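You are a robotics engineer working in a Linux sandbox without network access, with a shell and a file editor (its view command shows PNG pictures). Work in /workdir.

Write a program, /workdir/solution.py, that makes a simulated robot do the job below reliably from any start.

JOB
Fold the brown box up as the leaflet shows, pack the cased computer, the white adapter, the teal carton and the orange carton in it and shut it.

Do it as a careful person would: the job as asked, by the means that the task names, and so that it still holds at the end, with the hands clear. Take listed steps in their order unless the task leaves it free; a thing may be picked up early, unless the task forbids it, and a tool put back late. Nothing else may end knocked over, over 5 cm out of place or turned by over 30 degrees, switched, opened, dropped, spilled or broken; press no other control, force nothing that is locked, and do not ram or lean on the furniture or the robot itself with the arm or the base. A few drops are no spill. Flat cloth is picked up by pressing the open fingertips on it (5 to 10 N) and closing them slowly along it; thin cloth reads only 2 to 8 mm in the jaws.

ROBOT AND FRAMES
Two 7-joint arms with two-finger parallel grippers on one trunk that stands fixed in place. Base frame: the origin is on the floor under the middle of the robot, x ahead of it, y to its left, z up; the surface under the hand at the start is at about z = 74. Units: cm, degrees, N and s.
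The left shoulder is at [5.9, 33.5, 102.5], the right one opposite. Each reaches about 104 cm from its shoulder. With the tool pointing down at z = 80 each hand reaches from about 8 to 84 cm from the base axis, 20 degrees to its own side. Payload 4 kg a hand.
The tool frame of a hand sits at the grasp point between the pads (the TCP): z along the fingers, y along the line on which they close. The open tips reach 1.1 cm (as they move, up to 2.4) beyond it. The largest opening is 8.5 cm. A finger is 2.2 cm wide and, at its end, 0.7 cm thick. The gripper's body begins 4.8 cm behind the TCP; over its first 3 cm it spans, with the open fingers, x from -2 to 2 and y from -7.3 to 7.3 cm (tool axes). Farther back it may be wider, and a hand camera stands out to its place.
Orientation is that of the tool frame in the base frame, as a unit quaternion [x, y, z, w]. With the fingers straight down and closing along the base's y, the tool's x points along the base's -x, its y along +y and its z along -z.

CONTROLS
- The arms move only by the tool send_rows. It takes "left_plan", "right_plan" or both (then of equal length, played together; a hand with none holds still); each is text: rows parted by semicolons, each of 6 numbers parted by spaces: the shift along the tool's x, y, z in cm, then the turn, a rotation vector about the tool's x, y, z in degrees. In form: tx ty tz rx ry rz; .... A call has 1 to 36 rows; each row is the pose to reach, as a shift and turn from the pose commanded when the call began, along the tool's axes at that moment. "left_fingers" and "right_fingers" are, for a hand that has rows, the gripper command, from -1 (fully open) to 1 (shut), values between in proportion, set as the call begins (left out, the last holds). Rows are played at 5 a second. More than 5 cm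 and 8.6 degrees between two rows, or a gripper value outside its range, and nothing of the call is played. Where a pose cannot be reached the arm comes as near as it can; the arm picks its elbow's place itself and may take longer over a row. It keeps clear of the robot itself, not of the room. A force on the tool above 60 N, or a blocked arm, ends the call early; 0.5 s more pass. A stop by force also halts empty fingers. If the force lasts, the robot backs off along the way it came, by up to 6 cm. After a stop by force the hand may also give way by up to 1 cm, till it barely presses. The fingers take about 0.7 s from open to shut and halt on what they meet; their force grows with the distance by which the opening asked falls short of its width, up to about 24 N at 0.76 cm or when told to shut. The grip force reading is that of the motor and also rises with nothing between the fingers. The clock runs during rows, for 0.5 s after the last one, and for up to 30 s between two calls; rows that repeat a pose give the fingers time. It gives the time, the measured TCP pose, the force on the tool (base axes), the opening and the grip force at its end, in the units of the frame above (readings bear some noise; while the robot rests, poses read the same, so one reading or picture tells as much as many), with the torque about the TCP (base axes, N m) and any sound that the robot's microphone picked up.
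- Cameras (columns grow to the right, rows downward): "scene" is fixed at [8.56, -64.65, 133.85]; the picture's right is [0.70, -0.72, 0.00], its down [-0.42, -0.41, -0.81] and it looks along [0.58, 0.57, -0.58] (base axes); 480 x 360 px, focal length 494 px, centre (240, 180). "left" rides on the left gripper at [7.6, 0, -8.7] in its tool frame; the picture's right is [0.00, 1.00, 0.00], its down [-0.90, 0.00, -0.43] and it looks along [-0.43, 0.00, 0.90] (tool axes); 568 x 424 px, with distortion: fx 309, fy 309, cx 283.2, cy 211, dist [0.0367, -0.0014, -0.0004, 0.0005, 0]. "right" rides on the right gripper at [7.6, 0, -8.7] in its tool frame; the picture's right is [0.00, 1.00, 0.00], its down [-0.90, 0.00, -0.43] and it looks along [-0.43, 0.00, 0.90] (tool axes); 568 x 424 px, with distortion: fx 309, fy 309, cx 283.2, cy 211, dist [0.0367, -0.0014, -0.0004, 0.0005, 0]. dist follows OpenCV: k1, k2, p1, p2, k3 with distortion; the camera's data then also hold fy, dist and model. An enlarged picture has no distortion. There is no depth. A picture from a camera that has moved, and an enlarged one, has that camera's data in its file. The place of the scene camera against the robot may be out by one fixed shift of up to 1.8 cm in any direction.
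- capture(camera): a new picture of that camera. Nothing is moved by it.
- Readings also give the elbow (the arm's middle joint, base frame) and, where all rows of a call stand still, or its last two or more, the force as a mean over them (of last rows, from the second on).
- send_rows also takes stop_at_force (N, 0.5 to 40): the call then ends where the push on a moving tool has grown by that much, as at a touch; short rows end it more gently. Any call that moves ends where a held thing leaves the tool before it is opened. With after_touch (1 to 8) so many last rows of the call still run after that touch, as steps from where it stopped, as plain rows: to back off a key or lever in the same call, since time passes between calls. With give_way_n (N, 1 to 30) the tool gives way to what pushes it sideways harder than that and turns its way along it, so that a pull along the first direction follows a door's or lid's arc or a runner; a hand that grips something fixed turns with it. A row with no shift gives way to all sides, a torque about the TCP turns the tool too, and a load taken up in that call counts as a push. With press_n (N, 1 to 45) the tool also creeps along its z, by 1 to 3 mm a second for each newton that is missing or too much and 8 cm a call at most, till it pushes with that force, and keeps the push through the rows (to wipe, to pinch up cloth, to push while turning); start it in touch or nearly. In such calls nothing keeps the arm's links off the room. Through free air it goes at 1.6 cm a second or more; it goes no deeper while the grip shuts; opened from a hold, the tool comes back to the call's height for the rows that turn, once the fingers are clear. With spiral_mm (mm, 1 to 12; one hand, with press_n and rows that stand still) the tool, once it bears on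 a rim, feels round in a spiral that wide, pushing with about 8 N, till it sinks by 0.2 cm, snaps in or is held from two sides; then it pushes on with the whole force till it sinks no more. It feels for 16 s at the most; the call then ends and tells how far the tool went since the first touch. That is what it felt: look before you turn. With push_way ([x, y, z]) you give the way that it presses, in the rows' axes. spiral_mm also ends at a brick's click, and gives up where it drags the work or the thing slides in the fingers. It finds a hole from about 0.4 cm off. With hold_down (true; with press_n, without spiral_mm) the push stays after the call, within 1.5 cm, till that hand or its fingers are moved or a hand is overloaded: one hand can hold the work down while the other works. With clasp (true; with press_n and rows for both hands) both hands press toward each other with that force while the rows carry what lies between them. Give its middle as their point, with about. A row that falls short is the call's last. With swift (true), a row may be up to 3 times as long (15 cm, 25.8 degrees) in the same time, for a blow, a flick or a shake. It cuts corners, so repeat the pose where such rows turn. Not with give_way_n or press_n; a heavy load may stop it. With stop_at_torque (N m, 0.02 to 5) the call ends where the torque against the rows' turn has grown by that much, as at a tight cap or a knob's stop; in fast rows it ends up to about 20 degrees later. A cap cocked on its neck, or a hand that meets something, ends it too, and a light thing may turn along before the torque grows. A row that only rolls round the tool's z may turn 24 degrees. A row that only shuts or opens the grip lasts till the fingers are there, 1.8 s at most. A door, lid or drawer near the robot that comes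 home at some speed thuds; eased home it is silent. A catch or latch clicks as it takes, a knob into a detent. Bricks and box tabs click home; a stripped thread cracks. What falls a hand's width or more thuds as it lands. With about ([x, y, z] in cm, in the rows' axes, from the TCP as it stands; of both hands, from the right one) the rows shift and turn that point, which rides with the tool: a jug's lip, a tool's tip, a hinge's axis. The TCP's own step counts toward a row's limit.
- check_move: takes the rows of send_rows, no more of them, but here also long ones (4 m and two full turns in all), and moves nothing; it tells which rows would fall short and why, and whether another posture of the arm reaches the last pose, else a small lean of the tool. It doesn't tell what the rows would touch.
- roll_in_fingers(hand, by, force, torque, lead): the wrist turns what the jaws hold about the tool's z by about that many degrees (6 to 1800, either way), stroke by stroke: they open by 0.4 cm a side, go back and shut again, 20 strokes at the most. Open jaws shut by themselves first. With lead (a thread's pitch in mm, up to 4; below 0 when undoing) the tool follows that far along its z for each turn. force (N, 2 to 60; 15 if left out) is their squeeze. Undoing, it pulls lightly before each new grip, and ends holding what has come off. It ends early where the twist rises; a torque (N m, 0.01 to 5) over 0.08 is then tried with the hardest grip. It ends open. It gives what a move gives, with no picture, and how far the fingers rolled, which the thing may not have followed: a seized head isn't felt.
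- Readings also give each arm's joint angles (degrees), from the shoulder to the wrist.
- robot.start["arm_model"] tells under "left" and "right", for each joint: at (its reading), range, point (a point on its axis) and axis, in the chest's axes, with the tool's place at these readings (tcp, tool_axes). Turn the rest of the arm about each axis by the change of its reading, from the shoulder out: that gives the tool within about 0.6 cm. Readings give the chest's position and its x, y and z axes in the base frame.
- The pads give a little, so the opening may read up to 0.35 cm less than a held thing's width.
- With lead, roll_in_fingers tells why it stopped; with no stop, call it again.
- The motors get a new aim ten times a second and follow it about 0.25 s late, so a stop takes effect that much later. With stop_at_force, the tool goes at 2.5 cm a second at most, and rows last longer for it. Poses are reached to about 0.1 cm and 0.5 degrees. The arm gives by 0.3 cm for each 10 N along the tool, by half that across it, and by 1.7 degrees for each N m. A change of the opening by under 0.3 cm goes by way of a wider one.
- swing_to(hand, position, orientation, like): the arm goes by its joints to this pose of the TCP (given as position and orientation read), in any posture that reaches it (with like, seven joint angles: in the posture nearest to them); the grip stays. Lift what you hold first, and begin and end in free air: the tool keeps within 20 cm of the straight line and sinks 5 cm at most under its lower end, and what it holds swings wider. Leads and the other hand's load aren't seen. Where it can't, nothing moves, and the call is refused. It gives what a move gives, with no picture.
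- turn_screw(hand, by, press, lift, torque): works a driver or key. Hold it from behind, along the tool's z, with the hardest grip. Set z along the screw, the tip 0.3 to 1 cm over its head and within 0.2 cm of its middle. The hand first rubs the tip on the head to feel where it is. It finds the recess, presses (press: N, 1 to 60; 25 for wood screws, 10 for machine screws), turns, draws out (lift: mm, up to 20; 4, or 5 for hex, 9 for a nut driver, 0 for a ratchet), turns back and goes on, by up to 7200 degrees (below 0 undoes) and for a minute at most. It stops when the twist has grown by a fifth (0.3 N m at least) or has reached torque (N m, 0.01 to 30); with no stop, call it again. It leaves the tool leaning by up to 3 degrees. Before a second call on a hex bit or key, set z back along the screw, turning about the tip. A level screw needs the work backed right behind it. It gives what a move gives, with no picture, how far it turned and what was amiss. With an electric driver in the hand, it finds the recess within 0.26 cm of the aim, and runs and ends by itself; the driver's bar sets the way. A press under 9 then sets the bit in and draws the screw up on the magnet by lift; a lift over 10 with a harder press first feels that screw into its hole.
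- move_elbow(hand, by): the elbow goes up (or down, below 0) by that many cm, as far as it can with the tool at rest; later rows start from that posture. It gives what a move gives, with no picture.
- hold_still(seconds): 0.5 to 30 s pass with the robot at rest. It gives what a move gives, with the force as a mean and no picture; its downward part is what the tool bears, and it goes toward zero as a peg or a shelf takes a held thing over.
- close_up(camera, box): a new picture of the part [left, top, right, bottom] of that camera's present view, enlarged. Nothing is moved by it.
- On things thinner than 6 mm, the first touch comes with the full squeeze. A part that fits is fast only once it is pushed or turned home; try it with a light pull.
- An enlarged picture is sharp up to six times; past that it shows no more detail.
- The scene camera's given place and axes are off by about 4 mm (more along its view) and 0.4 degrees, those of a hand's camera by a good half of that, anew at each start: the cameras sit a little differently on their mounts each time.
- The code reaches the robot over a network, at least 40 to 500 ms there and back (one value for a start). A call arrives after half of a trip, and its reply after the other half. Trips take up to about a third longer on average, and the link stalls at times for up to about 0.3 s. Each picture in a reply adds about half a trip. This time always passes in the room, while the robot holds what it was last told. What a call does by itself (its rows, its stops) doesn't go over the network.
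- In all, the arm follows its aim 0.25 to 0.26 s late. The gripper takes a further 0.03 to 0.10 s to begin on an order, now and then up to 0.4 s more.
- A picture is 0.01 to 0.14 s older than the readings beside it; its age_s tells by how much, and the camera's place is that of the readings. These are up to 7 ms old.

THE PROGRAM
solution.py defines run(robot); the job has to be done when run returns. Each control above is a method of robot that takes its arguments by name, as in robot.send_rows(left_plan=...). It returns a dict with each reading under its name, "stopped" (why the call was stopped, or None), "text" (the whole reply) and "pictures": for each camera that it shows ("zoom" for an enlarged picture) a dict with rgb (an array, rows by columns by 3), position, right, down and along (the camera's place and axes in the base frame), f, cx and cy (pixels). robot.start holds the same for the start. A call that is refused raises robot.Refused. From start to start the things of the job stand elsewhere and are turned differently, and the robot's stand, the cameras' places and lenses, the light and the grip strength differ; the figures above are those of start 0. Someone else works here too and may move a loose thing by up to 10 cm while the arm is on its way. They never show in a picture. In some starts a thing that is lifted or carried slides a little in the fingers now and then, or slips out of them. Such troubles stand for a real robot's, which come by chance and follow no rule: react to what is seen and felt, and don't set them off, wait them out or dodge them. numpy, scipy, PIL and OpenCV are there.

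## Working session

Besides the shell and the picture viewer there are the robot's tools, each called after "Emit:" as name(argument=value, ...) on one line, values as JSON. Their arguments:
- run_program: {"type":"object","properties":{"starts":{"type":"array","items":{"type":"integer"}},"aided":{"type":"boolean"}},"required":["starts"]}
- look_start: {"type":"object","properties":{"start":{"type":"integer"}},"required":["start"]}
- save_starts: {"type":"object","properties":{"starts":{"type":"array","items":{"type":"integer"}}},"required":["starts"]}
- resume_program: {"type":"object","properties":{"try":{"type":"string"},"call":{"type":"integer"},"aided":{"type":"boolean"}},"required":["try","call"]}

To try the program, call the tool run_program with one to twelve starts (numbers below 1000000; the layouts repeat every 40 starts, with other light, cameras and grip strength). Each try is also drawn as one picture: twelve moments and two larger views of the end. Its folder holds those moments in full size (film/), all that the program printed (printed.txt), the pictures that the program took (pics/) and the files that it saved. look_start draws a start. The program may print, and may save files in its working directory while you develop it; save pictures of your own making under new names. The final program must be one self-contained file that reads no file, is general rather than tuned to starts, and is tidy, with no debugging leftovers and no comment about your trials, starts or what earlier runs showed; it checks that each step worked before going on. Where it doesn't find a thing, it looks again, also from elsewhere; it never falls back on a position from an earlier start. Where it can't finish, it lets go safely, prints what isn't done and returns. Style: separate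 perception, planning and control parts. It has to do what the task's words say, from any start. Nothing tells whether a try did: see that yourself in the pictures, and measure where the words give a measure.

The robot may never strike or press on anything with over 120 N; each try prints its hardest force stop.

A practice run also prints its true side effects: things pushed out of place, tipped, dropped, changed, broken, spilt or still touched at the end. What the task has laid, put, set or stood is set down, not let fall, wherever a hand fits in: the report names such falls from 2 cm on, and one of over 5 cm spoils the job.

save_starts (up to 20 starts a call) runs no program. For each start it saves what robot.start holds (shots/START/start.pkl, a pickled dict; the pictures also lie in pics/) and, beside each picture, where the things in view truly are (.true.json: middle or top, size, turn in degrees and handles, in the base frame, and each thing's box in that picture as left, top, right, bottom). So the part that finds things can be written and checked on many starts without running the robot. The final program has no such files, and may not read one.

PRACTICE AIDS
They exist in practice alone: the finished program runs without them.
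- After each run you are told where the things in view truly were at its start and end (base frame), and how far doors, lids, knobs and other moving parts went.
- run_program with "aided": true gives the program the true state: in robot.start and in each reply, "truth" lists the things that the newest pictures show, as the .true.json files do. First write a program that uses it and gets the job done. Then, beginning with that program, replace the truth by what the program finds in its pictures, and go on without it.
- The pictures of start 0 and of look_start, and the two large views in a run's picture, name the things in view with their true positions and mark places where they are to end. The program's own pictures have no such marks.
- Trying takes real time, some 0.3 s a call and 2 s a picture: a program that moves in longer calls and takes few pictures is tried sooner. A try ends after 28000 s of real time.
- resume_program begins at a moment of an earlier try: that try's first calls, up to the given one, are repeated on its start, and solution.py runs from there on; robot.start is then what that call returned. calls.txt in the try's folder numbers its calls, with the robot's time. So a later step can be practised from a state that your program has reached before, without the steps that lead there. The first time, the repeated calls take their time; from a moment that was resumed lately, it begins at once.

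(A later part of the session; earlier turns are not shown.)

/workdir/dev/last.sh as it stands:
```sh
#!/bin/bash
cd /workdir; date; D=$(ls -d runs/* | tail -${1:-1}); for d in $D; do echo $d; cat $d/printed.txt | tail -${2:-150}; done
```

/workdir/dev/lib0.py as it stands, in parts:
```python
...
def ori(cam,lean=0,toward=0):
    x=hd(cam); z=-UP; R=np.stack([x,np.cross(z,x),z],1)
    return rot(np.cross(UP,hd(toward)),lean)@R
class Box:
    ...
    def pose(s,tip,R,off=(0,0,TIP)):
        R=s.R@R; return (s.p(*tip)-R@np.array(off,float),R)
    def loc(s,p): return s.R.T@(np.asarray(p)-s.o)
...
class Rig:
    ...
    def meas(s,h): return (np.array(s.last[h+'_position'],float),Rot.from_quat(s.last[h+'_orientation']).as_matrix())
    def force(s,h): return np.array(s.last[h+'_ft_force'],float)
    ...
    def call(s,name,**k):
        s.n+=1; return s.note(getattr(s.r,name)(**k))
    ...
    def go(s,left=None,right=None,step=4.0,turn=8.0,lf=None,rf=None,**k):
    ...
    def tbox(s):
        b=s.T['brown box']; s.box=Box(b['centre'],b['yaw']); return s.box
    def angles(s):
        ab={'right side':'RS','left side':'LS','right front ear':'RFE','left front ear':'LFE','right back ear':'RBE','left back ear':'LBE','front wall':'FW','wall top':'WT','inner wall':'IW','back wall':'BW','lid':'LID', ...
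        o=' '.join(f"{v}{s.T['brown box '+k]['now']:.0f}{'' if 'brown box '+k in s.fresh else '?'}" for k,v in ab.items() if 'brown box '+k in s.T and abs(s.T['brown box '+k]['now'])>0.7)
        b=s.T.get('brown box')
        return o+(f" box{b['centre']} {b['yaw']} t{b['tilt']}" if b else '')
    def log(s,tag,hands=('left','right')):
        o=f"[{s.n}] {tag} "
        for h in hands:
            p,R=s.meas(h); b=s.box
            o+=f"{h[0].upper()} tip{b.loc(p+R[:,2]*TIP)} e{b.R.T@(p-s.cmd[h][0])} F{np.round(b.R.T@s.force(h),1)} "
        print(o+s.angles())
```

```bash
cd /workdir; cat > dev/e.py <<'E'
def run(robot):
    g=Rig(robot); B=g.tbox(); v={-18.1:0,-18.:1}.get(round(B.o[1],1),None)
    v=0 if abs(B.o[0]-50.8)<0.15 and abs(B.o[1]+18.1)<0.15 else 1 if B.o[1]<-15 else 2
    RL=ori(0,25,-90)
    if v==0: # narrow side, closed
        V=[(0,0.4),(0,0.8),(6,0.5),(-10,0.5)]; cam=0; rf=1; off=np.array([-1.1,0,TIP])
    elif v==1: # pad face, open
        V=[(0,0.4),(0,0.8),(6,0.5),(-10,0.5)]; cam=-90; rf=-1; off=np.array([0,0,1.1])
    else:
        V=[(-10,0.3),(-20,0.5),(-20,0.8),(-30,0.6)]; cam=-90; rf=-1; off=np.array([0,0,1.1])
    if rf<0: off[1]=4.25*np.sign(ori(cam)[0,1])
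    print('variant',v)
    g.go(left=B.pose((0,-4,14),RL),right=B.pose((15.5,4,14),ori(cam),off),lf=1,rf=rf)
    g.go(left=B.pose((0,-4,1.5),RL),right=B.pose((15.5,4,2),ori(cam),off))
    g.go(left=B.pose((0,-4,-0.2),RL),step=0.4); g.log('hold')
    for lean,push in V:
        B=g.tbox()
        if rf<0: lean=-abs(lean) if v==2 else lean
        RR=ori(cam,-lean if rf<0 and v==2 else lean,0)
        if rf<0 and v==2: RR=ori(cam,-lean,0)
        z0=0.03+(2.2*np.sin(np.radians(lean)) if rf>0 and lean>0 else 0)
        if rf<0:
            z0=0.03+max(0,0.62*RR[0,2]*-1)
            other=(RR@(off*[1,-1,1]-off))[2]
            z0=max(z0,0.27-other) if other<0.27 and abs(other)>0.01 else z0
            if abs(other)<0.01: RR=ori(cam,2.5,0); z0=0.05
        g.go(right=[B.pose((14.4,4,1.5),RR,off),B.pose((14.4,4,0.4),RR,off),B.pose((14.4,4,z0),RR,off)],step=1)
        g.go(right=B.pose((13.77-push,4,z0),RR,off),step=0.3); p,R=g.meas('right'); print(f'lean{lean} push{push} z0 {z0:.2f}',B.loc(p+R@off),B.R.T@g.force('right'),g.angles())
        for dz in (0.3,0.8):
            g.go(right=[B.pose((13.77-push-0.1*dz,4,z0+dz),RR,off)]*2); p,R=g.meas('right'); print(f'   dz{dz}',B.loc(p+R@off),B.R.T@g.force('right'),g.angles())
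        g.go(right=B.pose((15,4,1.5),RR,off)); print('   rel',g.angles())
E
cat dev/lib0.py dev/e.py > solution.py
```

```text
(no output)
```

Emit:
run_program(starts=[27,11,30], aided=true)

```text
start 27: the program ran to its end; ended at 30 s after 23 calls; force stops 0; side effects: kit box is still touched; picture: runs/006_start27/film.png
truly, at the start (base frame, cm): brown box middle [50.8, -18.1, 74.1], turned 177.0 degrees; cased computer middle [45.3, 10.6, 75.3], turned 16.0 degrees; brown box inside top [50.8, -18.3, 74.3], turned 177.0 degrees; white adapter middle [73.0, 17.8, 75.2], turned 124.0 degrees; teal carton middle [61.2, 8.2, 75.2], turned 102.0 degrees; orange carton middle [51.7, 2.2, 75.1], turned 65.0 degrees; brown box back wall middle [50.3, -27.6, 74.1], turned to -0.0 degrees (shut 90.0, open 0.0); brown box right back ear middle [38.6, -26.9, 74.1], turned to 0.0 degrees (shut 90.0, open 0.0); brown box lid middle [49.8, -36.5, 74.1], turned to 0.0 degrees (shut 90.0, open 0.0); brown box right side middle [39.1, -17.5, 74.1], turned to 0.0 degrees (shut 90.0, open 0.0); brown box right lid wing middle [39.0, -36.2, 74.1], turned to 0.0 degrees (shut 90.0, open 0.0); brown box left back ear middle [62.0, -28.2, 74.1], turned to 0.0 degrees (shut 90.0, open 0.0); brown box left side middle [62.5, -18.8, 74.1], turned to 0.0 degrees (shut 90.0, open 0.0); brown box left lid wing middle [60.5, -37.4, 74.1], turned to 0.0 degrees (shut 90.0, open 0.0); brown box front wall middle [51.4, -8.7, 74.1], turned to -0.0 degrees (shut 90.0, open 0.0); brown box lid flap middle [49.3, -45.0, 74.1], turned to 0.0 degrees (shut 90.0, open 0.0)
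truly, at the end (base frame, cm): brown box middle [51.8, -18.2, 74.1], turned -179.0 degrees; cased computer middle [45.3, 10.6, 75.3], turned 16.0 degrees; white adapter middle [73.0, 17.8, 75.2], turned 124.0 degrees; teal carton middle [61.2, 8.2, 75.2], turned 102.0 degrees; orange carton middle [51.7, 2.2, 75.1], turned 65.0 degrees; brown box front wall middle [51.7, -8.7, 74.2], turned to 0.0 degrees (shut 90.0, open 0.0); brown box right side middle [40.1, -18.3, 74.2], turned to 1.2 degrees (shut 90.0, open 0.0); brown box wall top middle [51.7, -6.3, 74.2], turned to -0.0 degrees (shut 90.0, open 0.0); brown box right back ear middle [40.2, -27.7, 74.2], turned to 0.0 degrees (shut 90.0, open 0.0); brown box inner wall middle [51.7, -4.0, 74.2], turned to -0.0 degrees (shut 90.0, open 0.0); brown box right front ear middle [40.0, -8.6, 74.2], turned to 0.0 degrees (shut 90.0, open 0.0); brown box left front ear middle [63.4, -8.4, 74.2], turned to 0.0 degrees (shut 90.0, open 0.0); brown box left side middle [63.5, -18.1, 74.2], turned to 0.0 degrees (shut 90.0, open 0.0); brown box back wall middle [51.9, -27.6, 74.1], turned to 0.0 degrees (shut 90.0, open 0.0); brown box right lid wing middle [41.2, -37.0, 74.2], turned to 0.0 degrees (shut 90.0, open 0.0); brown box left back ear middle [63.6, -27.5, 74.2], turned to 0.0 degrees (shut 90.0, open 0.0)
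truly, parts that move: brown box back wall turns from 90 (shut) to 0 (open) degrees: -0 at the start, -0 to -0 on the way, 0 at the end; brown box right back ear turns from 90 (shut) to 0 (open) degrees: 0 at the start, 0 to 0 on the way, 0 at the end; brown box lid turns from 90 (shut) to 0 (open) degrees: 0 at the start, 0 to 0 on the way, 0 at the end; brown box right side turns from 90 (shut) to 0 (open) degrees: 0 at the start, 0 to 2.8 on the way, 1.2 at the end; brown box right lid wing turns from 90 (shut) to 0 (open) degrees: 0 at the start, 0 to 0 on the way, 0 at the end; brown box left back ear turns from 90 (shut) to 0 (open) degrees: 0 at the start, 0 to 0 on the way, 0 at the end; brown box left side turns from 90 (shut) to 0 (open) degrees: 0 at the start, 0 to 0 on the way, 0 at the end; brown box left lid wing turns from 90 (shut) to 0 (open) degrees: 0 at the start, 0 to 0 on the way, 0 at the end
variant 0
[3] hold L tip[-0.1  -4.06  0.37] e[-0.09 -0.07  0.56] F[ 1.8 -1.9  7.5] R tip[16.52  3.9   1.94] e[-0.07 -0.1  -0.06] F[-0.6 -0.1  0.1]  box[50.9, -18.2, 74.1] 177.0 t0
lean0 push0.4 z0 0.03 [13.6   4.04  0.04] [4.18 0.52 1.2 ]  box[51.0, -18.2, 74.1] 177.0 t0
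   dz0.3 [13.51  4.07  0.26] [ 2.85  0.95 -1.3 ] RS2 box[51.1, -18.2, 74.1] 177.0 t0
   dz0.8 [13.34  3.92  0.88] [ 0.19  0.21 -0.8 ] RS1 box[51.1, -18.2, 74.1] 177.0 t0
   rel RS1 box[51.1, -18.2, 74.1] 177.0 t0
lean0 push0.8 z0 0.03 [13.3   4.15 -0.02] [5.05 1.07 1.7 ]  box[51.4, -18.1, 74.1] 178.0 t0
   dz0.3 [13.23  4.14  0.21] [3.53 1.49 0.1 ] RS3 box[51.5, -18.1, 74.1] 179.0 t0
   dz0.8 [12.93  4.03  0.8 ] [ 0.42 -0.28 -0.1 ]  box[51.5, -18.2, 74.1] 179.0 t0
   rel  box[51.5, -18.2, 74.1] 179.0 t0
lean6 push0.5 z0 0.26 [13.67  4.07  0.24] [4.59 0.88 1.5 ]  box[51.5, -18.2, 74.1] 179.0 t0
   dz0.3 [13.63  4.08  0.41] [ 3.87  1.77 -0.5 ] RS3 box[51.6, -18.2, 74.1] 179.0 t0
   dz0.8 [13.21  4.03  1.03] [0.29 0.31 0.5 ] RS1 box[51.6, -18.2, 74.1] 179.0 t0
   rel RS1 box[51.6, -18.2, 74.1] 179.0 t0
lean-10 push0.5 z0 0.03 [13.65  4.08 -0.03] [6.  0.3 4.1]  box[51.7, -18.2, 74.1] 180.0 t0
   dz0.3 [13.47  4.12  0.18] [3.58 1.36 0.7 ] RS2 box[51.8, -18.2, 74.1] -180.0 t0
   dz0.8 [13.19  4.09  0.77] [ 1.1  -0.08  1.4 ] RS1 box[51.8, -18.2, 74.1] -179.0 t0
   rel RS1 box[51.8, -18.2, 74.1] -179.0 t0

start 11: the program ran to its end; ended at 32 s after 23 calls; force stops 0; side effects: kit box is still touched; picture: runs/006_start11/film.png
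truly, at the start (base frame, cm): brown box middle [55.3, -17.2, 74.1], turned 174.0 degrees; cased computer middle [43.0, 9.2, 75.3], turned 68.0 degrees; brown box inside top [55.3, -17.4, 74.3], turned 174.0 degrees; white adapter middle [58.7, 18.8, 75.2], turned -29.0 degrees; teal carton middle [43.0, 20.7, 75.2], turned -31.0 degrees; orange carton middle [55.3, 5.0, 75.1], turned -87.0 degrees; brown box right side middle [43.6, -16.0, 74.1], turned to 0.0 degrees (shut 90.0, open 0.0); brown box inner wall middle [56.7, -3.1, 74.1], turned to 0.0 degrees (shut 90.0, open 0.0); brown box right back ear middle [42.7, -25.4, 74.1], turned to 0.0 degrees (shut 90.0, open 0.0); brown box right front ear middle [44.6, -6.4, 74.1], turned to 0.0 degrees (shut 90.0, open 0.0); brown box wall top middle [56.5, -5.4, 74.1], turned to -0.0 degrees (shut 90.0, open 0.0); brown box back wall middle [54.3, -26.6, 74.1], turned to -0.0 degrees (shut 90.0, open 0.0); brown box front wall middle [56.3, -7.8, 74.1], turned to -0.0 degrees (shut 90.0, open 0.0); brown box right lid wing middle [42.6, -34.7, 74.1], turned to 0.0 degrees (shut 90.0, open 0.0); brown box lid middle [53.4, -35.5, 74.1], turned to 0.0 degrees (shut 90.0, open 0.0); white spacer middle [58.2, 47.0, 75.1], turned -90.0 degrees
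truly, at the end (base frame, cm): brown box middle [55.8, -17.3, 74.1], turned 175.0 degrees; cased computer middle [43.0, 9.2, 75.3], turned 68.0 degrees; brown box inside top [55.8, -17.4, 74.3], turned 175.0 degrees; white adapter middle [58.7, 18.8, 75.2], turned -29.0 degrees; teal carton middle [43.0, 20.7, 75.2], turned -31.0 degrees; orange carton middle [55.3, 5.0, 75.1], turned -87.0 degrees; brown box right side middle [44.2, -16.4, 74.2], turned to 0.1 degrees (shut 90.0, open 0.0); brown box front wall middle [56.6, -7.8, 74.2], turned to 0.0 degrees (shut 90.0, open 0.0); brown box right back ear middle [43.4, -25.7, 74.2], turned to 0.1 degrees (shut 90.0, open 0.0); brown box wall top middle [56.8, -5.4, 74.2], turned to -0.0 degrees (shut 90.0, open 0.0); brown box inner wall middle [57.0, -3.1, 74.2], turned to -0.0 degrees (shut 90.0, open 0.0); brown box back wall middle [55.1, -26.7, 74.1], turned to 0.0 degrees (shut 90.0, open 0.0); brown box right front ear middle [44.9, -6.7, 74.2], turned to 0.0 degrees (shut 90.0, open 0.0); brown box left front ear middle [68.3, -8.6, 74.2], turned to 0.0 degrees (shut 90.0, open 0.0); brown box left side middle [67.5, -18.2, 74.2], turned to 0.0 degrees (shut 90.0, open 0.0); brown box right lid wing middle [43.7, -35.1, 74.2], turned to 0.0 degrees (shut 90.0, open 0.0)
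truly, parts that move: brown box right side turns from 90 (shut) to 0 (open) degrees: 0 at the start, 0 to 3.6 on the way, 0.1 at the end; brown box inner wall turns from 90 (shut) to 0 (open) degrees: 0 at the start, 0 to 0 on the way, -0 at the end; brown box right back ear turns from 90 (shut) to 0 (open) degrees: 0 at the start, 0 to 0.1 on the way, 0.1 at the end; brown box right front ear turns from 90 (shut) to 0 (open) degrees: 0 at the start, 0 to 0 on the way, 0 at the end; brown box wall top turns from 90 (shut) to 0 (open) degrees: -0 at the start, -0 to -0 on the way, -0 at the end; brown box back wall turns from 90 (shut) to 0 (open) degrees: -0 at the start, -0 to -0 on the way, 0 at the end; brown box front wall turns from 90 (shut) to 0 (open) degrees: -0 at the start, -0 to -0 on the way, 0 at the end; brown box right lid wing turns from 90 (shut) to 0 (open) degrees: 0 at the start, 0 to 0 on the way, 0 at the end
variant 1
[3] hold L tip[-0.09 -3.97  0.37] e[-0.09  0.03  0.56] F[ 1.4 -1.8  9. ] R tip[11.24  3.97  0.69] e[-0.01 -0.03 -0.01] F[-0.1  0.3 -0.5]  box[55.3, -17.2, 74.1] 174.0 t0
lean0 push0.4 z0 0.05 [13.57  4.1   0.01] [3.08 1.33 0.9 ]  box[55.4, -17.3, 74.1] 174.0 t0
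   dz0.3 [13.48  4.08  0.19] [ 1.83  1.7  -0.5 ] RS2 box[55.5, -17.3, 74.1] 174.0 t0
   dz0.8 [13.27  3.96  0.85] [-0.24 -0.63  0.7 ] RS1 box[55.5, -17.3, 74.1] 174.0 t0
   rel RS1 box[55.5, -17.3, 74.1] 174.0 t0
lean0 push0.8 z0 0.05 [13.24  4.14  0.01] [4.75 0.7  0.2 ]  box[55.9, -17.3, 74.1] 175.0 t0
   dz0.3 [13.21  4.16  0.26] [ 4.41  1.07 -0.6 ] RS4 box[55.9, -17.3, 74.1] 175.0 t0
   dz0.8 [12.87  4.03  0.84] [ 0.33 -0.27  0.3 ]  box[55.9, -17.3, 74.1] 176.0 t0
   rel  box[55.9, -17.3, 74.1] 176.0 t0
lean6 push0.5 z0 0.09 [13.46  3.98  0.27] [3.16 0.62 3.9 ]  box[55.9, -17.3, 74.1] 176.0 t0
   dz0.3 [13.25  4.04  0.41] [-0.41  0.17  0.8 ]  box[55.9, -17.3, 74.1] 176.0 t0
   dz0.8 [13.21  4.05  0.89] [-0.11  0.19  0.  ]  box[55.9, -17.3, 74.1] 176.0 t0
   rel  box[55.9, -17.3, 74.1] 176.0 t0
lean-10 push0.5 z0 1.75 [13.28  3.98  1.76] [0.8  0.06 2.5 ]  box[55.9, -17.3, 74.1] 176.0 t0
   dz0.3 [13.26  3.9   2.04] [-0.4  -0.03 -0.1 ]  box[55.9, -17.3, 74.1] 176.0 t0
   dz0.8 [13.23  3.97  2.49] [ 0.15  0.71 -0.1 ]  box[55.9, -17.3, 74.1] 176.0 t0
   rel  box[55.8, -17.3, 74.1] 175.0 t0

start 30: the program ran to its end; ended at 31 s after 23 calls; force stops 0; side effects: kit box is still touched; picture: runs/006_start30/film.png
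truly, at the start (base frame, cm): brown box middle [54.9, -13.9, 74.1], turned -176.0 degrees; cased computer middle [60.4, 7.1, 75.3], turned -12.0 degrees; brown box inside top [55.0, -14.1, 74.3], turned -176.0 degrees; white adapter middle [59.6, 16.1, 75.2], turned 57.0 degrees; teal carton middle [79.5, 1.1, 75.2], turned 141.0 degrees; orange carton middle [48.6, 10.0, 75.1], turned -89.0 degrees; brown box back wall middle [55.7, -23.3, 74.1], turned to -0.0 degrees (shut 90.0, open 0.0); brown box right back ear middle [44.0, -24.2, 74.1], turned to 0.0 degrees (shut 90.0, open 0.0); brown box right side middle [43.3, -14.8, 74.1], turned to 0.0 degrees (shut 90.0, open 0.0); brown box lid middle [56.4, -32.3, 74.1], turned to 0.0 degrees (shut 90.0, open 0.0); brown box right lid wing middle [45.7, -33.4, 74.1], turned to 0.0 degrees (shut 90.0, open 0.0); brown box front wall middle [54.2, -4.4, 74.1], turned to -0.0 degrees (shut 90.0, open 0.0); brown box right front ear middle [42.5, -5.2, 74.1], turned to 0.0 degrees (shut 90.0, open 0.0); brown box left back ear middle [67.3, -22.4, 74.1], turned to 0.0 degrees (shut 90.0, open 0.0); brown box left side middle [66.6, -13.0, 74.1], turned to 0.0 degrees (shut 90.0, open 0.0); brown box wall top middle [54.0, -2.1, 74.1], turned to -0.0 degrees (shut 90.0, open 0.0)
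truly, at the end (base frame, cm): brown box middle [55.0, -14.0, 74.1], turned -176.0 degrees; cased computer middle [60.4, 7.1, 75.3], turned -12.0 degrees; brown box inside top [55.1, -14.1, 74.3], turned -176.0 degrees; white adapter middle [59.6, 16.1, 75.2], turned 57.0 degrees; teal carton middle [79.5, 1.1, 75.2], turned 141.0 degrees; orange carton middle [48.6, 10.0, 75.1], turned -89.0 degrees; brown box front wall middle [54.3, -4.5, 74.1], turned to 0.0 degrees (shut 90.0, open 0.0); brown box right side middle [43.4, -14.9, 74.1], turned to 0.0 degrees (shut 90.0, open 0.0); brown box right back ear middle [44.1, -24.2, 74.2], turned to 0.1 degrees (shut 90.0, open 0.0); brown box wall top middle [54.1, -2.1, 74.1], turned to -0.0 degrees (shut 90.0, open 0.0); brown box inner wall middle [53.9, 0.2, 74.2], turned to -0.0 degrees (shut 90.0, open 0.0); brown box left front ear middle [65.9, -3.4, 74.1], turned to 0.0 degrees (shut 90.0, open 0.0); brown box right front ear middle [42.6, -5.3, 74.2], turned to 0.1 degrees (shut 90.0, open 0.0); brown box left side middle [66.7, -13.0, 74.1], turned to 0.0 degrees (shut 90.0, open 0.0); brown box back wall middle [55.8, -23.4, 74.1], turned to 0.0 degrees (shut 90.0, open 0.0); brown box right lid wing middle [45.8, -33.4, 74.2], turned to 0.0 degrees (shut 90.0, open 0.0)
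truly, parts that move: brown box back wall turns from 90 (shut) to 0 (open) degrees: -0 at the start, -0 to -0 on the way, 0 at the end; brown box right back ear turns from 90 (shut) to 0 (open) degrees: 0 at the start, 0 to 0.1 on the way, 0.1 at the end; brown box right side turns from 90 (shut) to 0 (open) degrees: 0 at the start, 0 to 0 on the way, 0 at the end; brown box lid turns from 90 (shut) to 0 (open) degrees: 0 at the start, 0 to 0 on the way, 0 at the end; brown box right lid wing turns from 90 (shut) to 0 (open) degrees: 0 at the start, 0 to 0 on the way, 0 at the end; brown box front wall turns from 90 (shut) to 0 (open) degrees: -0 at the start, -0 to -0 on the way, 0 at the end; brown box right front ear turns from 90 (shut) to 0 (open) degrees: 0 at the start, 0 to 0.1 on the way, 0.1 at the end; brown box left back ear turns from 90 (shut) to 0 (open) degrees: 0 at the start, 0 to 0 on the way, 0 at the end
variant 2
[3] hold L tip[-0.07 -3.97  0.38] e[-0.07  0.02  0.57] F[ 1.4 -2.5  9.1] R tip[11.26  3.98  0.72] e[ 0.01 -0.02  0.02] F[-0.  -0.2 -0.3]  box[55.0, -13.9, 74.1] -176.0 t0
lean-10 push0.3 z0 0.14 [13.56  3.99  0.23] [1.03 0.43 2.3 ]  box[55.0, -13.9, 74.1] -176.0 t0
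   dz0.3 [13.47  3.97  0.42] [-0.27  0.42  0.2 ]  box[55.0, -13.9, 74.1] -176.0 t0
   dz0.8 [13.42  3.99  0.94] [ 0.97 -0.47 -0.1 ]  box[55.0, -13.9, 74.1] -176.0 t0
   rel  box[55.0, -13.9, 74.1] -176.0 t0
lean-20 push0.5 z0 0.24 [13.46  4.04  0.33] [ 1.34 -0.9   3.3 ]  box[55.0, -13.9, 74.1] -176.0 t0
   dz0.3 [13.2   3.95  0.53] [-0.1   0.01 -0.3 ]  box[55.0, -13.9, 74.1] -176.0 t0
   dz0.8 [13.19  4.    1.08] [-0.3   0.02  0.6 ]  box[55.0, -13.9, 74.1] -176.0 t0
   rel  box[55.0, -13.9, 74.1] -176.0 t0
lean-20 push0.8 z0 0.24 [13.09  4.    0.42] [2.19 1.25 3.5 ]  box[55.0, -14.0, 74.1] -176.0 t0
   dz0.3 [12.94  3.95  0.48] [-0.36  0.63  0.1 ]  box[55.0, -14.0, 74.1] -176.0 t0
   dz0.8 [12.88  3.99  1.02] [ 0.88 -0.36  0.5 ]  box[55.0, -14.0, 74.1] -176.0 t0
   rel  box[55.0, -14.0, 74.1] -176.0 t0
lean-30 push0.6 z0 0.34 [13.31  4.03  0.4 ] [1.71 0.08 2.5 ]  box[55.0, -14.0, 74.1] -176.0 t0
   dz0.3 [13.08  3.99  0.65] [-0.31 -0.18  1.  ]  box[55.0, -14.0, 74.1] -176.0 t0
   dz0.8 [13.07  3.92  1.09] [ 0.19 -0.21 -0.2 ]  box[55.0, -14.0, 74.1] -176.0 t0
   rel  box[55.0, -14.0, 74.1] -176.0 t0
```

```bash
/workdir/dev/last.sh 3 18
```

```text
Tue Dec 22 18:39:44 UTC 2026
runs/006_start11
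variant 1
[3] hold L tip[-0.09 -3.97  0.37] e[-0.09  0.03  0.56] F[ 1.4 -1.8  9. ] R tip[11.24  3.97  0.69] e[-0.01 -0.03 -0.01] F[-0.1  0.3 -0.5]  box[55.3, -17.2, 74.1] 174.0 t0
lean0 push0.4 z0 0.05 [13.57  4.1   0.01] [3.08 1.33 0.9 ]  box[55.4, -17.3, 74.1] 174.0 t0
   dz0.3 [13.48  4.08  0.19] [ 1.83  1.7  -0.5 ] RS2 box[55.5, -17.3, 74.1] 174.0 t0
   dz0.8 [13.27  3.96  0.85] [-0.24 -0.63  0.7 ] RS1 box[55.5, -17.3, 74.1] 174.0 t0
   rel RS1 box[55.5, -17.3, 74.1] 174.0 t0
lean0 push0.8 z0 0.05 [13.24  4.14  0.01] [4.75 0.7  0.2 ]  box[55.9, -17.3, 74.1] 175.0 t0
   dz0.3 [13.21  4.16  0.26] [ 4.41  1.07 -0.6 ] RS4 box[55.9, -17.3, 74.1] 175.0 t0
   dz0.8 [12.87  4.03  0.84] [ 0.33 -0.27  0.3 ]  box[55.9, -17.3, 74.1] 176.0 t0
   rel  box[55.9, -17.3, 74.1] 176.0 t0
lean6 push0.5 z0 0.09 [13.46  3.98  0.27] [3.16 0.62 3.9 ]  box[55.9, -17.3, 74.1] 176.0 t0
   dz0.3 [13.25  4.04  0.41] [-0.41  0.17  0.8 ]  box[55.9, -17.3, 74.1] 176.0 t0
   dz0.8 [13.21  4.05  0.89] [-0.11  0.19  0.  ]  box[55.9, -17.3, 74.1] 176.0 t0
   rel  box[55.9, -17.3, 74.1] 176.0 t0
lean-10 push0.5 z0 1.75 [13.28  3.98  1.76] [0.8  0.06 2.5 ]  box[55.9, -17.3, 74.1] 176.0 t0
   dz0.3 [13.26  3.9   2.04] [-0.4  -0.03 -0.1 ]  box[55.9, -17.3, 74.1] 176.0 t0
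   dz0.8 [13.23  3.97  2.49] [ 0.15  0.71 -0.1 ]  box[55.9, -17.3, 74.1] 176.0 t0
   rel  box[55.8, -17.3, 74.1] 175.0 t0
runs/006_start27
variant 0
[3] hold L tip[-0.1  -4.06  0.37] e[-0.09 -0.07  0.56] F[ 1.8 -1.9  7.5] R tip[16.52  3.9   1.94] e[-0.07 -0.1  -0.06] F[-0.6 -0.1  0.1]  box[50.9, -18.2, 74.1] 177.0 t0
lean0 push0.4 z0 0.03 [13.6   4.04  0.04] [4.18 0.52 1.2 ]  box[51.0, -18.2, 74.1] 177.0 t0
   dz0.3 [13.51  4.07  0.26] [ 2.85  0.95 -1.3 ] RS2 box[51.1, -18.2, 74.1] 177.0 t0
   dz0.8 [13.34  3.92  0.88] [ 0.19  0.21 -0.8 ] RS1 box[51.1, -18.2, 74.1] 177.0 t0
   rel RS1 box[51.1, -18.2, 74.1] 177.0 t0
lean0 push0.8 z0 0.03 [13.3   4.15 -0.02] [5.05 1.07 1.7 ]  box[51.4, -18.1, 74.1] 178.0 t0
   dz0.3 [13.23  4.14  0.21] [3.53 1.49 0.1 ] RS3 box[51.5, -18.1, 74.1] 179.0 t0
   dz0.8 [12.93  4.03  0.8 ] [ 0.42 -0.28 -0.1 ]  box[51.5, -18.2, 74.1] 179.0 t0
   rel  box[51.5, -18.2, 74.1] 179.0 t0
lean6 push0.5 z0 0.26 [13.67  4.07  0.24] [4.59 0.88 1.5 ]  box[51.5, -18.2, 74.1] 179.0 t0
   dz0.3 [13.63  4.08  0.41] [ 3.87  1.77 -0.5 ] RS3 box[51.6, -18.2, 74.1] 179.0 t0
   dz0.8 [13.21  4.03  1.03] [0.29 0.31 0.5 ] RS1 box[51.6, -18.2, 74.1] 179.0 t0
   rel RS1 box[51.6, -18.2, 74.1] 179.0 t0
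lean-10 push0.5 z0 0.03 [13.65  4.08 -0.03] [6.  0.3 4.1]  box[51.7, -18.2, 74.1] 180.0 t0
   dz0.3 [13.47  4.12  0.18] [3.58 1.36 0.7 ] RS2 box[51.8, -18.2, 74.1] -180.0 t0
   dz0.8 [13.19  4.09  0.77] [ 1.1  -0.08  1.4 ] RS1 box[51.8, -18.2, 74.1] -179.0 t0
   rel RS1 box[51.8, -18.2, 74.1] -179.0 t0
runs/006_start30
variant 2
[3] hold L tip[-0.07 -3.97  0.38] e[-0.07  0.02  0.57] F[ 1.4 -2.5  9.1] R tip[11.26  3.98  0.72] e[ 0.01 -0.02  0.02] F[-0.  -0.2 -0.3]  box[55.0, -13.9, 74.1] -176.0 t0
lean-10 push0.3 z0 0.14 [13.56  3.99  0.23] [1.03 0.43 2.3 ]  box[55.0, -13.9, 74.1] -176.0 t0
   dz0.3 [13.47  3.97  0.42] [-0.27  0.42  0.2 ]  box[55.0, -13.9, 74.1] -176.0 t0
   dz0.8 [13.42  3.99  0.94] [ 0.97 -0.47 -0.1 ]  box[55.0, -13.9, 74.1] -176.0 t0
   rel  box[55.0, -13.9, 74.1] -176.0 t0
lean-20 push0.5 z0 0.24 [13.46  4.04  0.33] [ 1.34 -0.9   3.3 ]  box[55.0, -13.9, 74.1] -176.0 t0
   dz0.3 [13.2   3.95  0.53] [-0.1   0.01 -0.3 ]  box[55.0, -13.9, 74.1] -176.0 t0
   dz0.8 [13.19  4.    1.08] [-0.3   0.02  0.6 ]  box[55.0, -13.9, 74.1] -176.0 t0
   rel  box[55.0, -13.9, 74.1] -176.0 t0
lean-20 push0.8 z0 0.24 [13.09  4.    0.42] [2.19 1.25 3.5 ]  box[55.0, -14.0, 74.1] -176.0 t0
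   dz0.3 [12.94  3.95  0.48] [-0.36  0.63  0.1 ]  box[55.0, -14.0, 74.1] -176.0 t0
   dz0.8 [12.88  3.99  1.02] [ 0.88 -0.36  0.5 ]  box[55.0, -14.0, 74.1] -176.0 t0
   rel  box[55.0, -14.0, 74.1] -176.0 t0
lean-30 push0.6 z0 0.34 [13.31  4.03  0.4 ] [1.71 0.08 2.5 ]  box[55.0, -14.0, 74.1] -176.0 t0
   dz0.3 [13.08  3.99  0.65] [-0.31 -0.18  1.  ]  box[55.0, -14.0, 74.1] -176.0 t0
   dz0.8 [13.07  3.92  1.09] [ 0.19 -0.21 -0.2 ]  box[55.0, -14.0, 74.1] -176.0 t0
   rel  box[55.0, -14.0, 74.1] -176.0 t0
```

```bash
cd /workdir; cat > dev/e.py <<'E'
def run(robot):
    g=Rig(robot); B=g.tbox()
    v=0 if abs(B.o[0]-50.8)<0.15 and abs(B.o[1]+18.1)<0.15 else 1 if B.o[1]<-15 else 2
    RL=ori(-90,0,0); HO=(0,0,1.1)
    RL=ori(180+15,0,0) if False else ori(0,0,0)
    RL=ori(90,8,180)
    if v==0: cam=0; rf=1; off=np.array([-1.1,0,TIP]); lean=0
    elif v==1: cam=-90; rf=-1; off=np.array([0,0,1.1]); lean=2.5
    else: cam=0; rf=-0.5; off=np.array([-1.1,0,1.65]); lean=0
    if v==1: off[1]=4.25*np.sign(ori(cam)[0,1])
    RR=ori(cam,lean,0); print('variant',v)
    g.go(left=B.pose((-5,0,14),RL),right=B.pose((15.5,0,14),RR,off),lf=1,rf=rf)
    g.go(left=B.pose((-5,0,1.0),RL),right=B.pose((14.6,0,1),RR,off))
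    g.go(left=B.pose((-5,0,-0.6),RL),step=0.4); g.log('hold')
    g.go(right=B.pose((14.6,0,-1),RR,off),step=0.15,stop_at_force=2.5); p,R=g.meas('right'); z0=B.loc(p+R@off)[2]+0.02; print('z0',z0)
    def show(t): p,R=g.meas('right'); print(t,B.loc(p+R@off),B.R.T@g.force('right'),g.angles())
    def to(pts,**k): g.go(right=[B.pose((x,0,z0+z),RR,off) for x,z in pts],**k)
    to([(14.2,0),(13.6,0),(13.1,0)]); show('push')
    to([(13.1,0.3),(13.05,0.6)]); show('0.6')
    to([(12.9,1.0),(12.7,1.4)]); show('1.4')
    to([(12.3,1.9),(11.8,2.3)]); show('2.3')
    for x in (11,9.8,9,8,7.2):
        if v==1 and x<9.5: break
        to([(x,2.9)]*2,step=0.6); show(f'x{x}')
        to([(13,2.9)]*2,step=1); show(f'   rel')
    g.call('hold_still',seconds=10); show('later'); g.log('end')
E
cat dev/lib0.py dev/e.py > solution.py
```

```text
(no output)
```

Emit:
run_program(starts=[27,11,30], aided=true)

```text
start 27: the program ran to its end; ended at 44 s after 19 calls; force stops 0; side effects: none; picture: runs/007_start27/film.png
truly, at the start (base frame, cm): brown box middle [50.8, -18.1, 74.1], turned 177.0 degrees; cased computer middle [45.3, 10.6, 75.3], turned 16.0 degrees; brown box inside top [50.8, -18.3, 74.3], turned 177.0 degrees; white adapter middle [73.0, 17.8, 75.2], turned 124.0 degrees; teal carton middle [61.2, 8.2, 75.2], turned 102.0 degrees; orange carton middle [51.7, 2.2, 75.1], turned 65.0 degrees; brown box back wall middle [50.3, -27.6, 74.1], turned to -0.0 degrees (shut 90.0, open 0.0); brown box right back ear middle [38.6, -26.9, 74.1], turned to 0.0 degrees (shut 90.0, open 0.0); brown box lid middle [49.8, -36.5, 74.1], turned to 0.0 degrees (shut 90.0, open 0.0); brown box right side middle [39.1, -17.5, 74.1], turned to 0.0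 degrees (shut 90.0, open 0.0); brown box right lid wing middle [39.0, -36.2, 74.1], turned to 0.0 degrees (shut 90.0, open 0.0); brown box left back ear middle [62.0, -28.2, 74.1], turned to 0.0 degrees (shut 90.0, open 0.0); brown box left side middle [62.5, -18.8, 74.1], turned to 0.0 degrees (shut 90.0, open 0.0); brown box left lid wing middle [60.5, -37.4, 74.1], turned to 0.0 degrees (shut 90.0, open 0.0); brown box front wall middle [51.4, -8.7, 74.1], turned to -0.0 degrees (shut 90.0, open 0.0); brown box lid flap middle [49.3, -45.0, 74.1], turned to 0.0 degrees (shut 90.0, open 0.0)
truly, at the end (base frame, cm): brown box middle [50.8, -18.1, 74.2], turned 177.0 degrees; cased computer middle [45.3, 10.6, 75.3], turned 16.0 degrees; brown box inside top [50.8, -18.3, 74.3], turned 177.0 degrees; white adapter middle [73.0, 17.8, 75.2], turned 124.0 degrees; teal carton middle [61.2, 8.2, 75.2], turned 102.0 degrees; orange carton middle [51.7, 2.2, 75.1], turned 65.0 degrees; brown box right side middle [39.1, -17.4, 74.2], turned to -0.1 degrees (shut 90.0, open 0.0); brown box front wall middle [51.4, -8.6, 74.2], turned to -0.0 degrees (shut 90.0, open 0.0); brown box wall top middle [51.5, -6.3, 74.2], turned to -0.0 degrees (shut 90.0, open 0.0); brown box left side middle [62.5, -18.8, 74.2], turned to 0.0 degrees (shut 90.0, open 0.0); brown box left front ear middle [63.0, -9.2, 74.2], turned to -0.0 degrees (shut 90.0, open 0.0); brown box inner wall middle [51.6, -3.9, 74.2], turned to -0.0 degrees (shut 90.0, open 0.0); brown box right back ear middle [38.6, -26.8, 74.2], turned to 0.1 degrees (shut 90.0, open 0.0); brown box right front ear middle [39.7, -7.8, 74.2], turned to 0.1 degrees (shut 90.0, open 0.0); brown box back wall middle [50.3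, -27.6, 74.2], turned to -0.0 degrees (shut 90.0, open 0.0); brown box right lid wing middle [39.0, -36.2, 74.2], turned to -0.0 degrees (shut 90.0, open 0.0)
truly, parts that move: brown box back wall turns from 90 (shut) to 0 (open) degrees: -0 at the start, -0 to -0 on the way, -0 at the end; brown box right back ear turns from 90 (shut) to 0 (open) degrees: 0 at the start, 0 to 0.1 on the way, 0.1 at the end; brown box lid turns from 90 (shut) to 0 (open) degrees: 0 at the start, 0 to 0 on the way, 0 at the end; brown box right side turns from 90 (shut) to 0 (open) degrees: 0 at the start, -0.1 to 0 on the way, -0.1 at the end; brown box right lid wing turns from 90 (shut) to 0 (open) degrees: 0 at the start, 0 to 0 on the way, -0 at the end; brown box left back ear turns from 90 (shut) to 0 (open) degrees: 0 at the start, 0 to 0 on the way, 0 at the end; brown box left side turns from 90 (shut) to 0 (open) degrees: 0 at the start, 0 to 0 on the way, 0 at the end; brown box left lid wing turns from 90 (shut) to 0 (open) degrees: 0 at the start, 0 to 0 on the way, 0 at the end
variant 0
[3] hold L tip[-4.12 -4.79  0.95] e[ 0.92 -4.76  1.55] F[ 0.2  0.9 -0.4] R tip[14.34  0.65  1.86] e[-1.35  0.65  0.86] F[-0.6  0.5 -1. ]  box[50.8, -18.1, 74.1] 177.0 t0
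  STOP 4 stopped in row 12 (right hand): the force on the tool changed by as much as was asked; the commanded pose now lies on the row's line, as far along as the tool got
z0 0.3022035285640255
push [13.12  0.05  0.37] [-0.1  -0.01  0.  ]  box[50.8, -18.1, 74.2] 177.0 t0
0.6 [13.    0.05  1.02] [-0.7   0.06  0.3 ]  box[50.8, -18.1, 74.2] 177.0 t0
1.4 [12.69  0.04  1.78] [ 0.19  0.21 -0.5 ]  box[50.8, -18.1, 74.2] 177.0 t0
2.3 [11.87  0.01  2.67] [ 0.82 -0.36 -0.4 ]  box[50.8, -18.1, 74.2] 177.0 t0
x11 [11.06  0.03  3.22] [-0.01  0.1   0.9 ]  box[50.8, -18.1, 74.2] 177.0 t0
   rel [12.99  0.03  3.23] [0.29 0.12 0.  ]  box[50.8, -18.1, 74.2] 177.0 t0
x9.8 [9.84 0.12 3.24] [ 1.   -0.05  0.7 ]  box[50.8, -18.1, 74.2] 177.0 t0
   rel [12.98  0.09  3.23] [-0.42  0.28 -0.9 ]  box[50.8, -18.1, 74.2] 177.0 t0
x9 [8.95 0.11 3.23] [-1.22  0.34  0.2 ]  box[50.8, -18.1, 74.2] 177.0 t0
   rel [13.02  0.04  3.19] [-0.2  -0.01  0.3 ]  box[50.8, -18.1, 74.2] 177.0 t0
x8 [7.98 0.14 3.19] [ 0.11 -0.09 -0.1 ]  box[50.8, -18.1, 74.2] 177.0 t0
   rel [13.01 -0.02  3.17] [ 0.42 -0.28 -0.7 ]  box[50.8, -18.1, 74.2] 177.0 t0
x7.2 [7.25 0.07 3.09] [ 0.33 -0.48  0.3 ]  box[50.8, -18.1, 74.2] 177.0 t0
   rel [13.05  0.06  3.17] [0.19 0.11 0.6 ]  box[50.8, -18.1, 74.2] 177.0 t0
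later [13.04  0.06  3.16] [-0.94  0.75  0.2 ]  box[50.8, -18.1, 74.2] 177.0 t0
[19] end L tip[-4.16 -4.77  0.98] e[ 0.89 -4.74  1.58] F[-0.4  0.2  0.1] R tip[14.14  0.06  3.16] e[ 0.05  0.06 -0.04] F[-0.9  0.8  0.2]  box[50.8, -18.1, 74.2] 177.0 t0

start 11: the program ran to its end; ended at 33 s after 13 calls; force stops 0; side effects: none; picture: runs/007_start11/film.png
truly, at the start (base frame, cm): brown box middle [55.3, -17.2, 74.1], turned 174.0 degrees; cased computer middle [43.0, 9.2, 75.3], turned 68.0 degrees; brown box inside top [55.3, -17.4, 74.3], turned 174.0 degrees; white adapter middle [58.7, 18.8, 75.2], turned -29.0 degrees; teal carton middle [43.0, 20.7, 75.2], turned -31.0 degrees; orange carton middle [55.3, 5.0, 75.1], turned -87.0 degrees; brown box right side middle [43.6, -16.0, 74.1], turned to 0.0 degrees (shut 90.0, open 0.0); brown box inner wall middle [56.7, -3.1, 74.1], turned to 0.0 degrees (shut 90.0, open 0.0); brown box right back ear middle [42.7, -25.4, 74.1], turned to 0.0 degrees (shut 90.0, open 0.0); brown box right front ear middle [44.6, -6.4, 74.1], turned to 0.0 degrees (shut 90.0, open 0.0); brown box wall top middle [56.5, -5.4, 74.1], turned to -0.0 degrees (shut 90.0, open 0.0); brown box back wall middle [54.3, -26.6, 74.1], turned to -0.0 degrees (shut 90.0, open 0.0); brown box front wall middle [56.3, -7.8, 74.1], turned to -0.0 degrees (shut 90.0, open 0.0); brown box right lid wing middle [42.6, -34.7, 74.1], turned to 0.0 degrees (shut 90.0, open 0.0); brown box lid middle [53.4, -35.5, 74.1], turned to 0.0 degrees (shut 90.0, open 0.0); white spacer middle [58.2, 47.0, 75.1], turned -90.0 degrees
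truly, at the end (base frame, cm): brown box middle [55.3, -17.2, 74.1], turned 174.0 degrees; cased computer middle [43.0, 9.2, 75.3], turned 68.0 degrees; brown box inside top [55.3, -17.4, 74.3], turned 174.0 degrees; white adapter middle [58.7, 18.8, 75.2], turned -29.0 degrees; teal carton middle [43.0, 20.7, 75.2], turned -31.0 degrees; orange carton middle [55.3, 5.0, 75.1], turned -87.0 degrees; brown box front wall middle [56.3, -7.8, 74.1], turned to -0.0 degrees (shut 90.0, open 0.0); brown box wall top middle [56.5, -5.4, 74.1], turned to -0.0 degrees (shut 90.0, open 0.0); brown box inner wall middle [56.7, -3.1, 74.1], turned to 0.0 degrees (shut 90.0, open 0.0); brown box left front ear middle [67.9, -8.8, 74.1], turned to 0.0 degrees (shut 90.0, open 0.0); brown box right side middle [43.6, -16.0, 74.1], turned to 0.0 degrees (shut 90.0, open 0.0); brown box left side middle [66.9, -18.4, 74.1], turned to 0.0 degrees (shut 90.0, open 0.0); brown box right front ear middle [44.6, -6.4, 74.1], turned to 0.0 degrees (shut 90.0, open 0.0); brown box right back ear middle [42.7, -25.4, 74.1], turned to 0.0 degrees (shut 90.0, open 0.0); brown box back wall middle [54.3, -26.6, 74.1], turned to -0.0 degrees (shut 90.0, open 0.0); brown box left back ear middle [65.9, -27.8, 74.1], turned to 0.0 degrees (shut 90.0, open 0.0)
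truly, parts that move: brown box right side turns from 90 (shut) to 0 (open) degrees: 0 at the start, 0 to 0 on the way, 0 at the end; brown box inner wall turns from 90 (shut) to 0 (open) degrees: 0 at the start, 0 to 0 on the way, 0 at the end; brown box right back ear turns from 90 (shut) to 0 (open) degrees: 0 at the start, 0 to 0 on the way, 0 at the end; brown box right front ear turns from 90 (shut) to 0 (open) degrees: 0 at the start, 0 to 0 on the way, 0 at the end; brown box wall top turns from 90 (shut) to 0 (open) degrees: -0 at the start, -0 to -0 on the way, -0 at the end; brown box back wall turns from 90 (shut) to 0 (open) degrees: -0 at the start, -0 to -0 on the way, -0 at the end; brown box front wall turns from 90 (shut) to 0 (open) degrees: -0 at the start, -0 to -0 on the way, -0 at the end; brown box right lid wing turns from 90 (shut) to 0 (open) degrees: 0 at the start, 0 to 0 on the way, 0 at the end
variant 1
[3] hold L tip[-2.46 -7.64  1.28] e[ 2.63 -7.6   1.89] F[-0.1  0.7 -0.8] R tip[10.67 -0.16  3.64] e[ 0.35 -0.15  3.76] F[ 0.  -1.1  0. ]  box[55.3, -17.2, 74.1] 174.0 t0
z0 2.842767585244733
push [13.25  0.98  6.56] [-0.45  0.46 -0.2 ]  box[55.3, -17.2, 74.1] 174.0 t0
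0.6 [13.17  0.94  7.2 ] [0.47 0.35 0.5 ]  box[55.3, -17.2, 74.1] 174.0 t0
1.4 [12.9   0.75  7.94] [-0.07 -0.31  0.3 ]  box[55.3, -17.2, 74.1] 174.0 t0
2.3 [12.27  0.42  8.7 ] [ 2.93 -0.09 -0.8 ]  box[55.3, -17.2, 74.1] 174.0 t0
x11 [11.76  0.14  9.17] [ 7.71  0.31 -4.2 ]  box[55.3, -17.2, 74.1] 174.0 t0
   rel [13.16  0.88  9.53] [0.24 0.63 0.7 ]  box[55.3, -17.2, 74.1] 174.0 t0
x9.8 [10.99 -0.31  9.4 ] [17.05  3.3   3.2 ]  box[55.3, -17.2, 74.1] 174.0 t0
   rel [13.26  0.77  9.49] [-0.03 -0.71  0.9 ]  box[55.3, -17.2, 74.1] 174.0 t0
later [13.26  0.78  9.49] [-0.56  0.54  0.9 ]  box[55.3, -17.2, 74.1] 174.0 t0
[13] end L tip[-2.46 -7.66  1.34] e[ 2.63 -7.61  1.95] F[ 0.7 -0.6  0. ] R tip[ 9.28 -0.83  8.34] e[ 0.56 -0.82  3.71] F[-0.6  0.5  0.9]  box[55.3, -17.2, 74.1] 174.0 t0

start 30: the program ran to its end; ended at 45 s after 19 calls; force stops 0; side effects: none; picture: runs/007_start30/film.png
truly, at the start (base frame, cm): brown box middle [54.9, -13.9, 74.1], turned -176.0 degrees; cased computer middle [60.4, 7.1, 75.3], turned -12.0 degrees; brown box inside top [55.0, -14.1, 74.3], turned -176.0 degrees; white adapter middle [59.6, 16.1, 75.2], turned 57.0 degrees; teal carton middle [79.5, 1.1, 75.2], turned 141.0 degrees; orange carton middle [48.6, 10.0, 75.1], turned -89.0 degrees; brown box back wall middle [55.7, -23.3, 74.1], turned to -0.0 degrees (shut 90.0, open 0.0); brown box right back ear middle [44.0, -24.2, 74.1], turned to 0.0 degrees (shut 90.0, open 0.0); brown box right side middle [43.3, -14.8, 74.1], turned to 0.0 degrees (shut 90.0, open 0.0); brown box lid middle [56.4, -32.3, 74.1], turned to 0.0 degrees (shut 90.0, open 0.0); brown box right lid wing middle [45.7, -33.4, 74.1], turned to 0.0 degrees (shut 90.0, open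 0.0); brown box front wall middle [54.2, -4.4, 74.1], turned to -0.0 degrees (shut 90.0, open 0.0); brown box right front ear middle [42.5, -5.2, 74.1], turned to 0.0 degrees (shut 90.0, open 0.0); brown box left back ear middle [67.3, -22.4, 74.1], turned to 0.0 degrees (shut 90.0, open 0.0); brown box left side middle [66.6, -13.0, 74.1], turned to 0.0 degrees (shut 90.0, open 0.0); brown box wall top middle [54.0, -2.1, 74.1], turned to -0.0 degrees (shut 90.0, open 0.0)
truly, at the end (base frame, cm): brown box middle [54.9, -13.9, 74.2], turned -176.0 degrees; cased computer middle [60.4, 7.1, 75.3], turned -12.0 degrees; brown box inside top [55.0, -14.1, 74.3], turned -176.0 degrees; white adapter middle [59.6, 16.1, 75.2], turned 57.0 degrees; teal carton middle [79.5, 1.1, 75.2], turned 141.0 degrees; orange carton middle [48.6, 10.0, 75.1], turned -89.0 degrees; brown box right side middle [43.3, -14.8, 74.2], turned to -0.0 degrees (shut 90.0, open 0.0); brown box front wall middle [54.2, -4.4, 74.2], turned to 0.0 degrees (shut 90.0, open 0.0); brown box left side middle [66.6, -13.0, 74.2], turned to 0.0 degrees (shut 90.0, open 0.0); brown box wall top middle [54.0, -2.1, 74.2], turned to -0.0 degrees (shut 90.0, open 0.0); brown box left front ear middle [65.9, -3.4, 74.2], turned to 0.0 degrees (shut 90.0, open 0.0); brown box right back ear middle [44.0, -24.2, 74.2], turned to 0.1 degrees (shut 90.0, open 0.0); brown box right front ear middle [42.5, -5.2, 74.2], turned to 0.1 degrees (shut 90.0, open 0.0); brown box inner wall middle [53.8, 0.3, 74.2], turned to -0.0 degrees (shut 90.0, open 0.0); brown box back wall middle [55.7, -23.3, 74.2], turned to -0.0 degrees (shut 90.0, open 0.0); brown box left back ear middle [67.3, -22.4, 74.2], turned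 to 0.0 degrees (shut 90.0, open 0.0)
truly, parts that move: brown box back wall turns from 90 (shut) to 0 (open) degrees: -0 at the start, -0 to -0 on the way, -0 at the end; brown box right back ear turns from 90 (shut) to 0 (open) degrees: 0 at the start, 0 to 0.1 on the way, 0.1 at the end; brown box right side turns from 90 (shut) to 0 (open) degrees: 0 at the start, 0 to 0 on the way, -0 at the end; brown box lid turns from 90 (shut) to 0 (open) degrees: 0 at the start, 0 to 0 on the way, 0 at the end; brown box right lid wing turns from 90 (shut) to 0 (open) degrees: 0 at the start, 0 to 0 on the way, 0 at the end; brown box front wall turns from 90 (shut) to 0 (open) degrees: -0 at the start, -0 to -0 on the way, 0 at the end; brown box right front ear turns from 90 (shut) to 0 (open) degrees: 0 at the start, 0 to 0.1 on the way, 0.1 at the end; brown box left back ear turns from 90 (shut) to 0 (open) degrees: 0 at the start, 0 to 0 on the way, 0 at the end
variant 2
[3] hold L tip[-4.13 -4.05  0.46] e[ 0.9  -4.03  1.06] F[-0.3 -0.4  0.4] R tip[14.69  0.47  1.02] e[-1.    0.47  0.77] F[-0.9  0.2 -0.3]  box[54.9, -13.9, 74.1] -176.0 t0
  STOP 4 stopped in row 11 (right hand): the force on the tool changed by as much as was asked; the commanded pose now lies on the row's line, as far along as the tool got
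z0 0.44440894536771625
push [13.17 -0.06  0.46] [-0.38  0.33 -0.2 ]  box[54.9, -13.9, 74.2] -176.0 t0
0.6 [13.12 -0.08  1.01] [ 0.21  0.09 -0.3 ]  box[54.9, -13.9, 74.2] -176.0 t0
1.4 [12.78 -0.11  1.79] [0.71 0.15 0.3 ]  box[54.9, -13.9, 74.2] -176.0 t0
2.3 [11.86 -0.07  2.7 ] [-0.58  0.24 -0.6 ]  box[54.9, -13.9, 74.2] -176.0 t0
x11 [11.   -0.07  3.29] [ 0.39 -0.13  0.1 ]  box[54.9, -13.9, 74.2] -176.0 t0
   rel [12.98 -0.03  3.33] [0.01 0.1  0.2 ]  box[54.9, -13.9, 74.2] -176.0 t0
x9.8 [ 9.86 -0.02  3.36] [-0.12 -0.29  0.5 ]  box[54.9, -13.9, 74.2] -176.0 t0
   rel [13.01 -0.01  3.35] [-0.21 -0.19 -0.5 ]  box[54.9, -13.9, 74.2] -176.0 t0
x9 [ 9.05 -0.06  3.24] [0.69 1.25 0.5 ]  box[54.9, -13.9, 74.2] -176.0 t0
   rel [13.05  0.01  3.32] [-0.13 -0.39 -0.1 ]  box[54.9, -13.9, 74.2] -176.0 t0
x8 [7.98 0.02 3.37] [ 0.1  -0.01 -0.1 ]  box[54.9, -13.9, 74.2] -176.0 t0
   rel [13.05 -0.04  3.33] [-0.24  0.82 -0.9 ]  box[54.9, -13.9, 74.2] -176.0 t0
x7.2 [ 7.21 -0.04  3.23] [ 0.6  -0.04  0.2 ]  box[54.9, -13.9, 74.2] -176.0 t0
   rel [13.01 -0.    3.38] [ 0.88 -0.36  0.5 ]  box[54.9, -13.9, 74.2] -176.0 t0
later [13.01 -0.01  3.36] [0.31 0.18 0.2 ]  box[54.9, -13.9, 74.2] -176.0 t0
[19] end L tip[-4.14 -4.03  0.51] e[ 0.89 -4.01  1.11] F[-1.3  0.7 -0.2] R tip[14.11 -0.01  2.62] e[-0.01 -0.01  0.03] F[0.3 0.2 0.2]  box[54.9, -13.9, 74.2] -176.0 t0
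```

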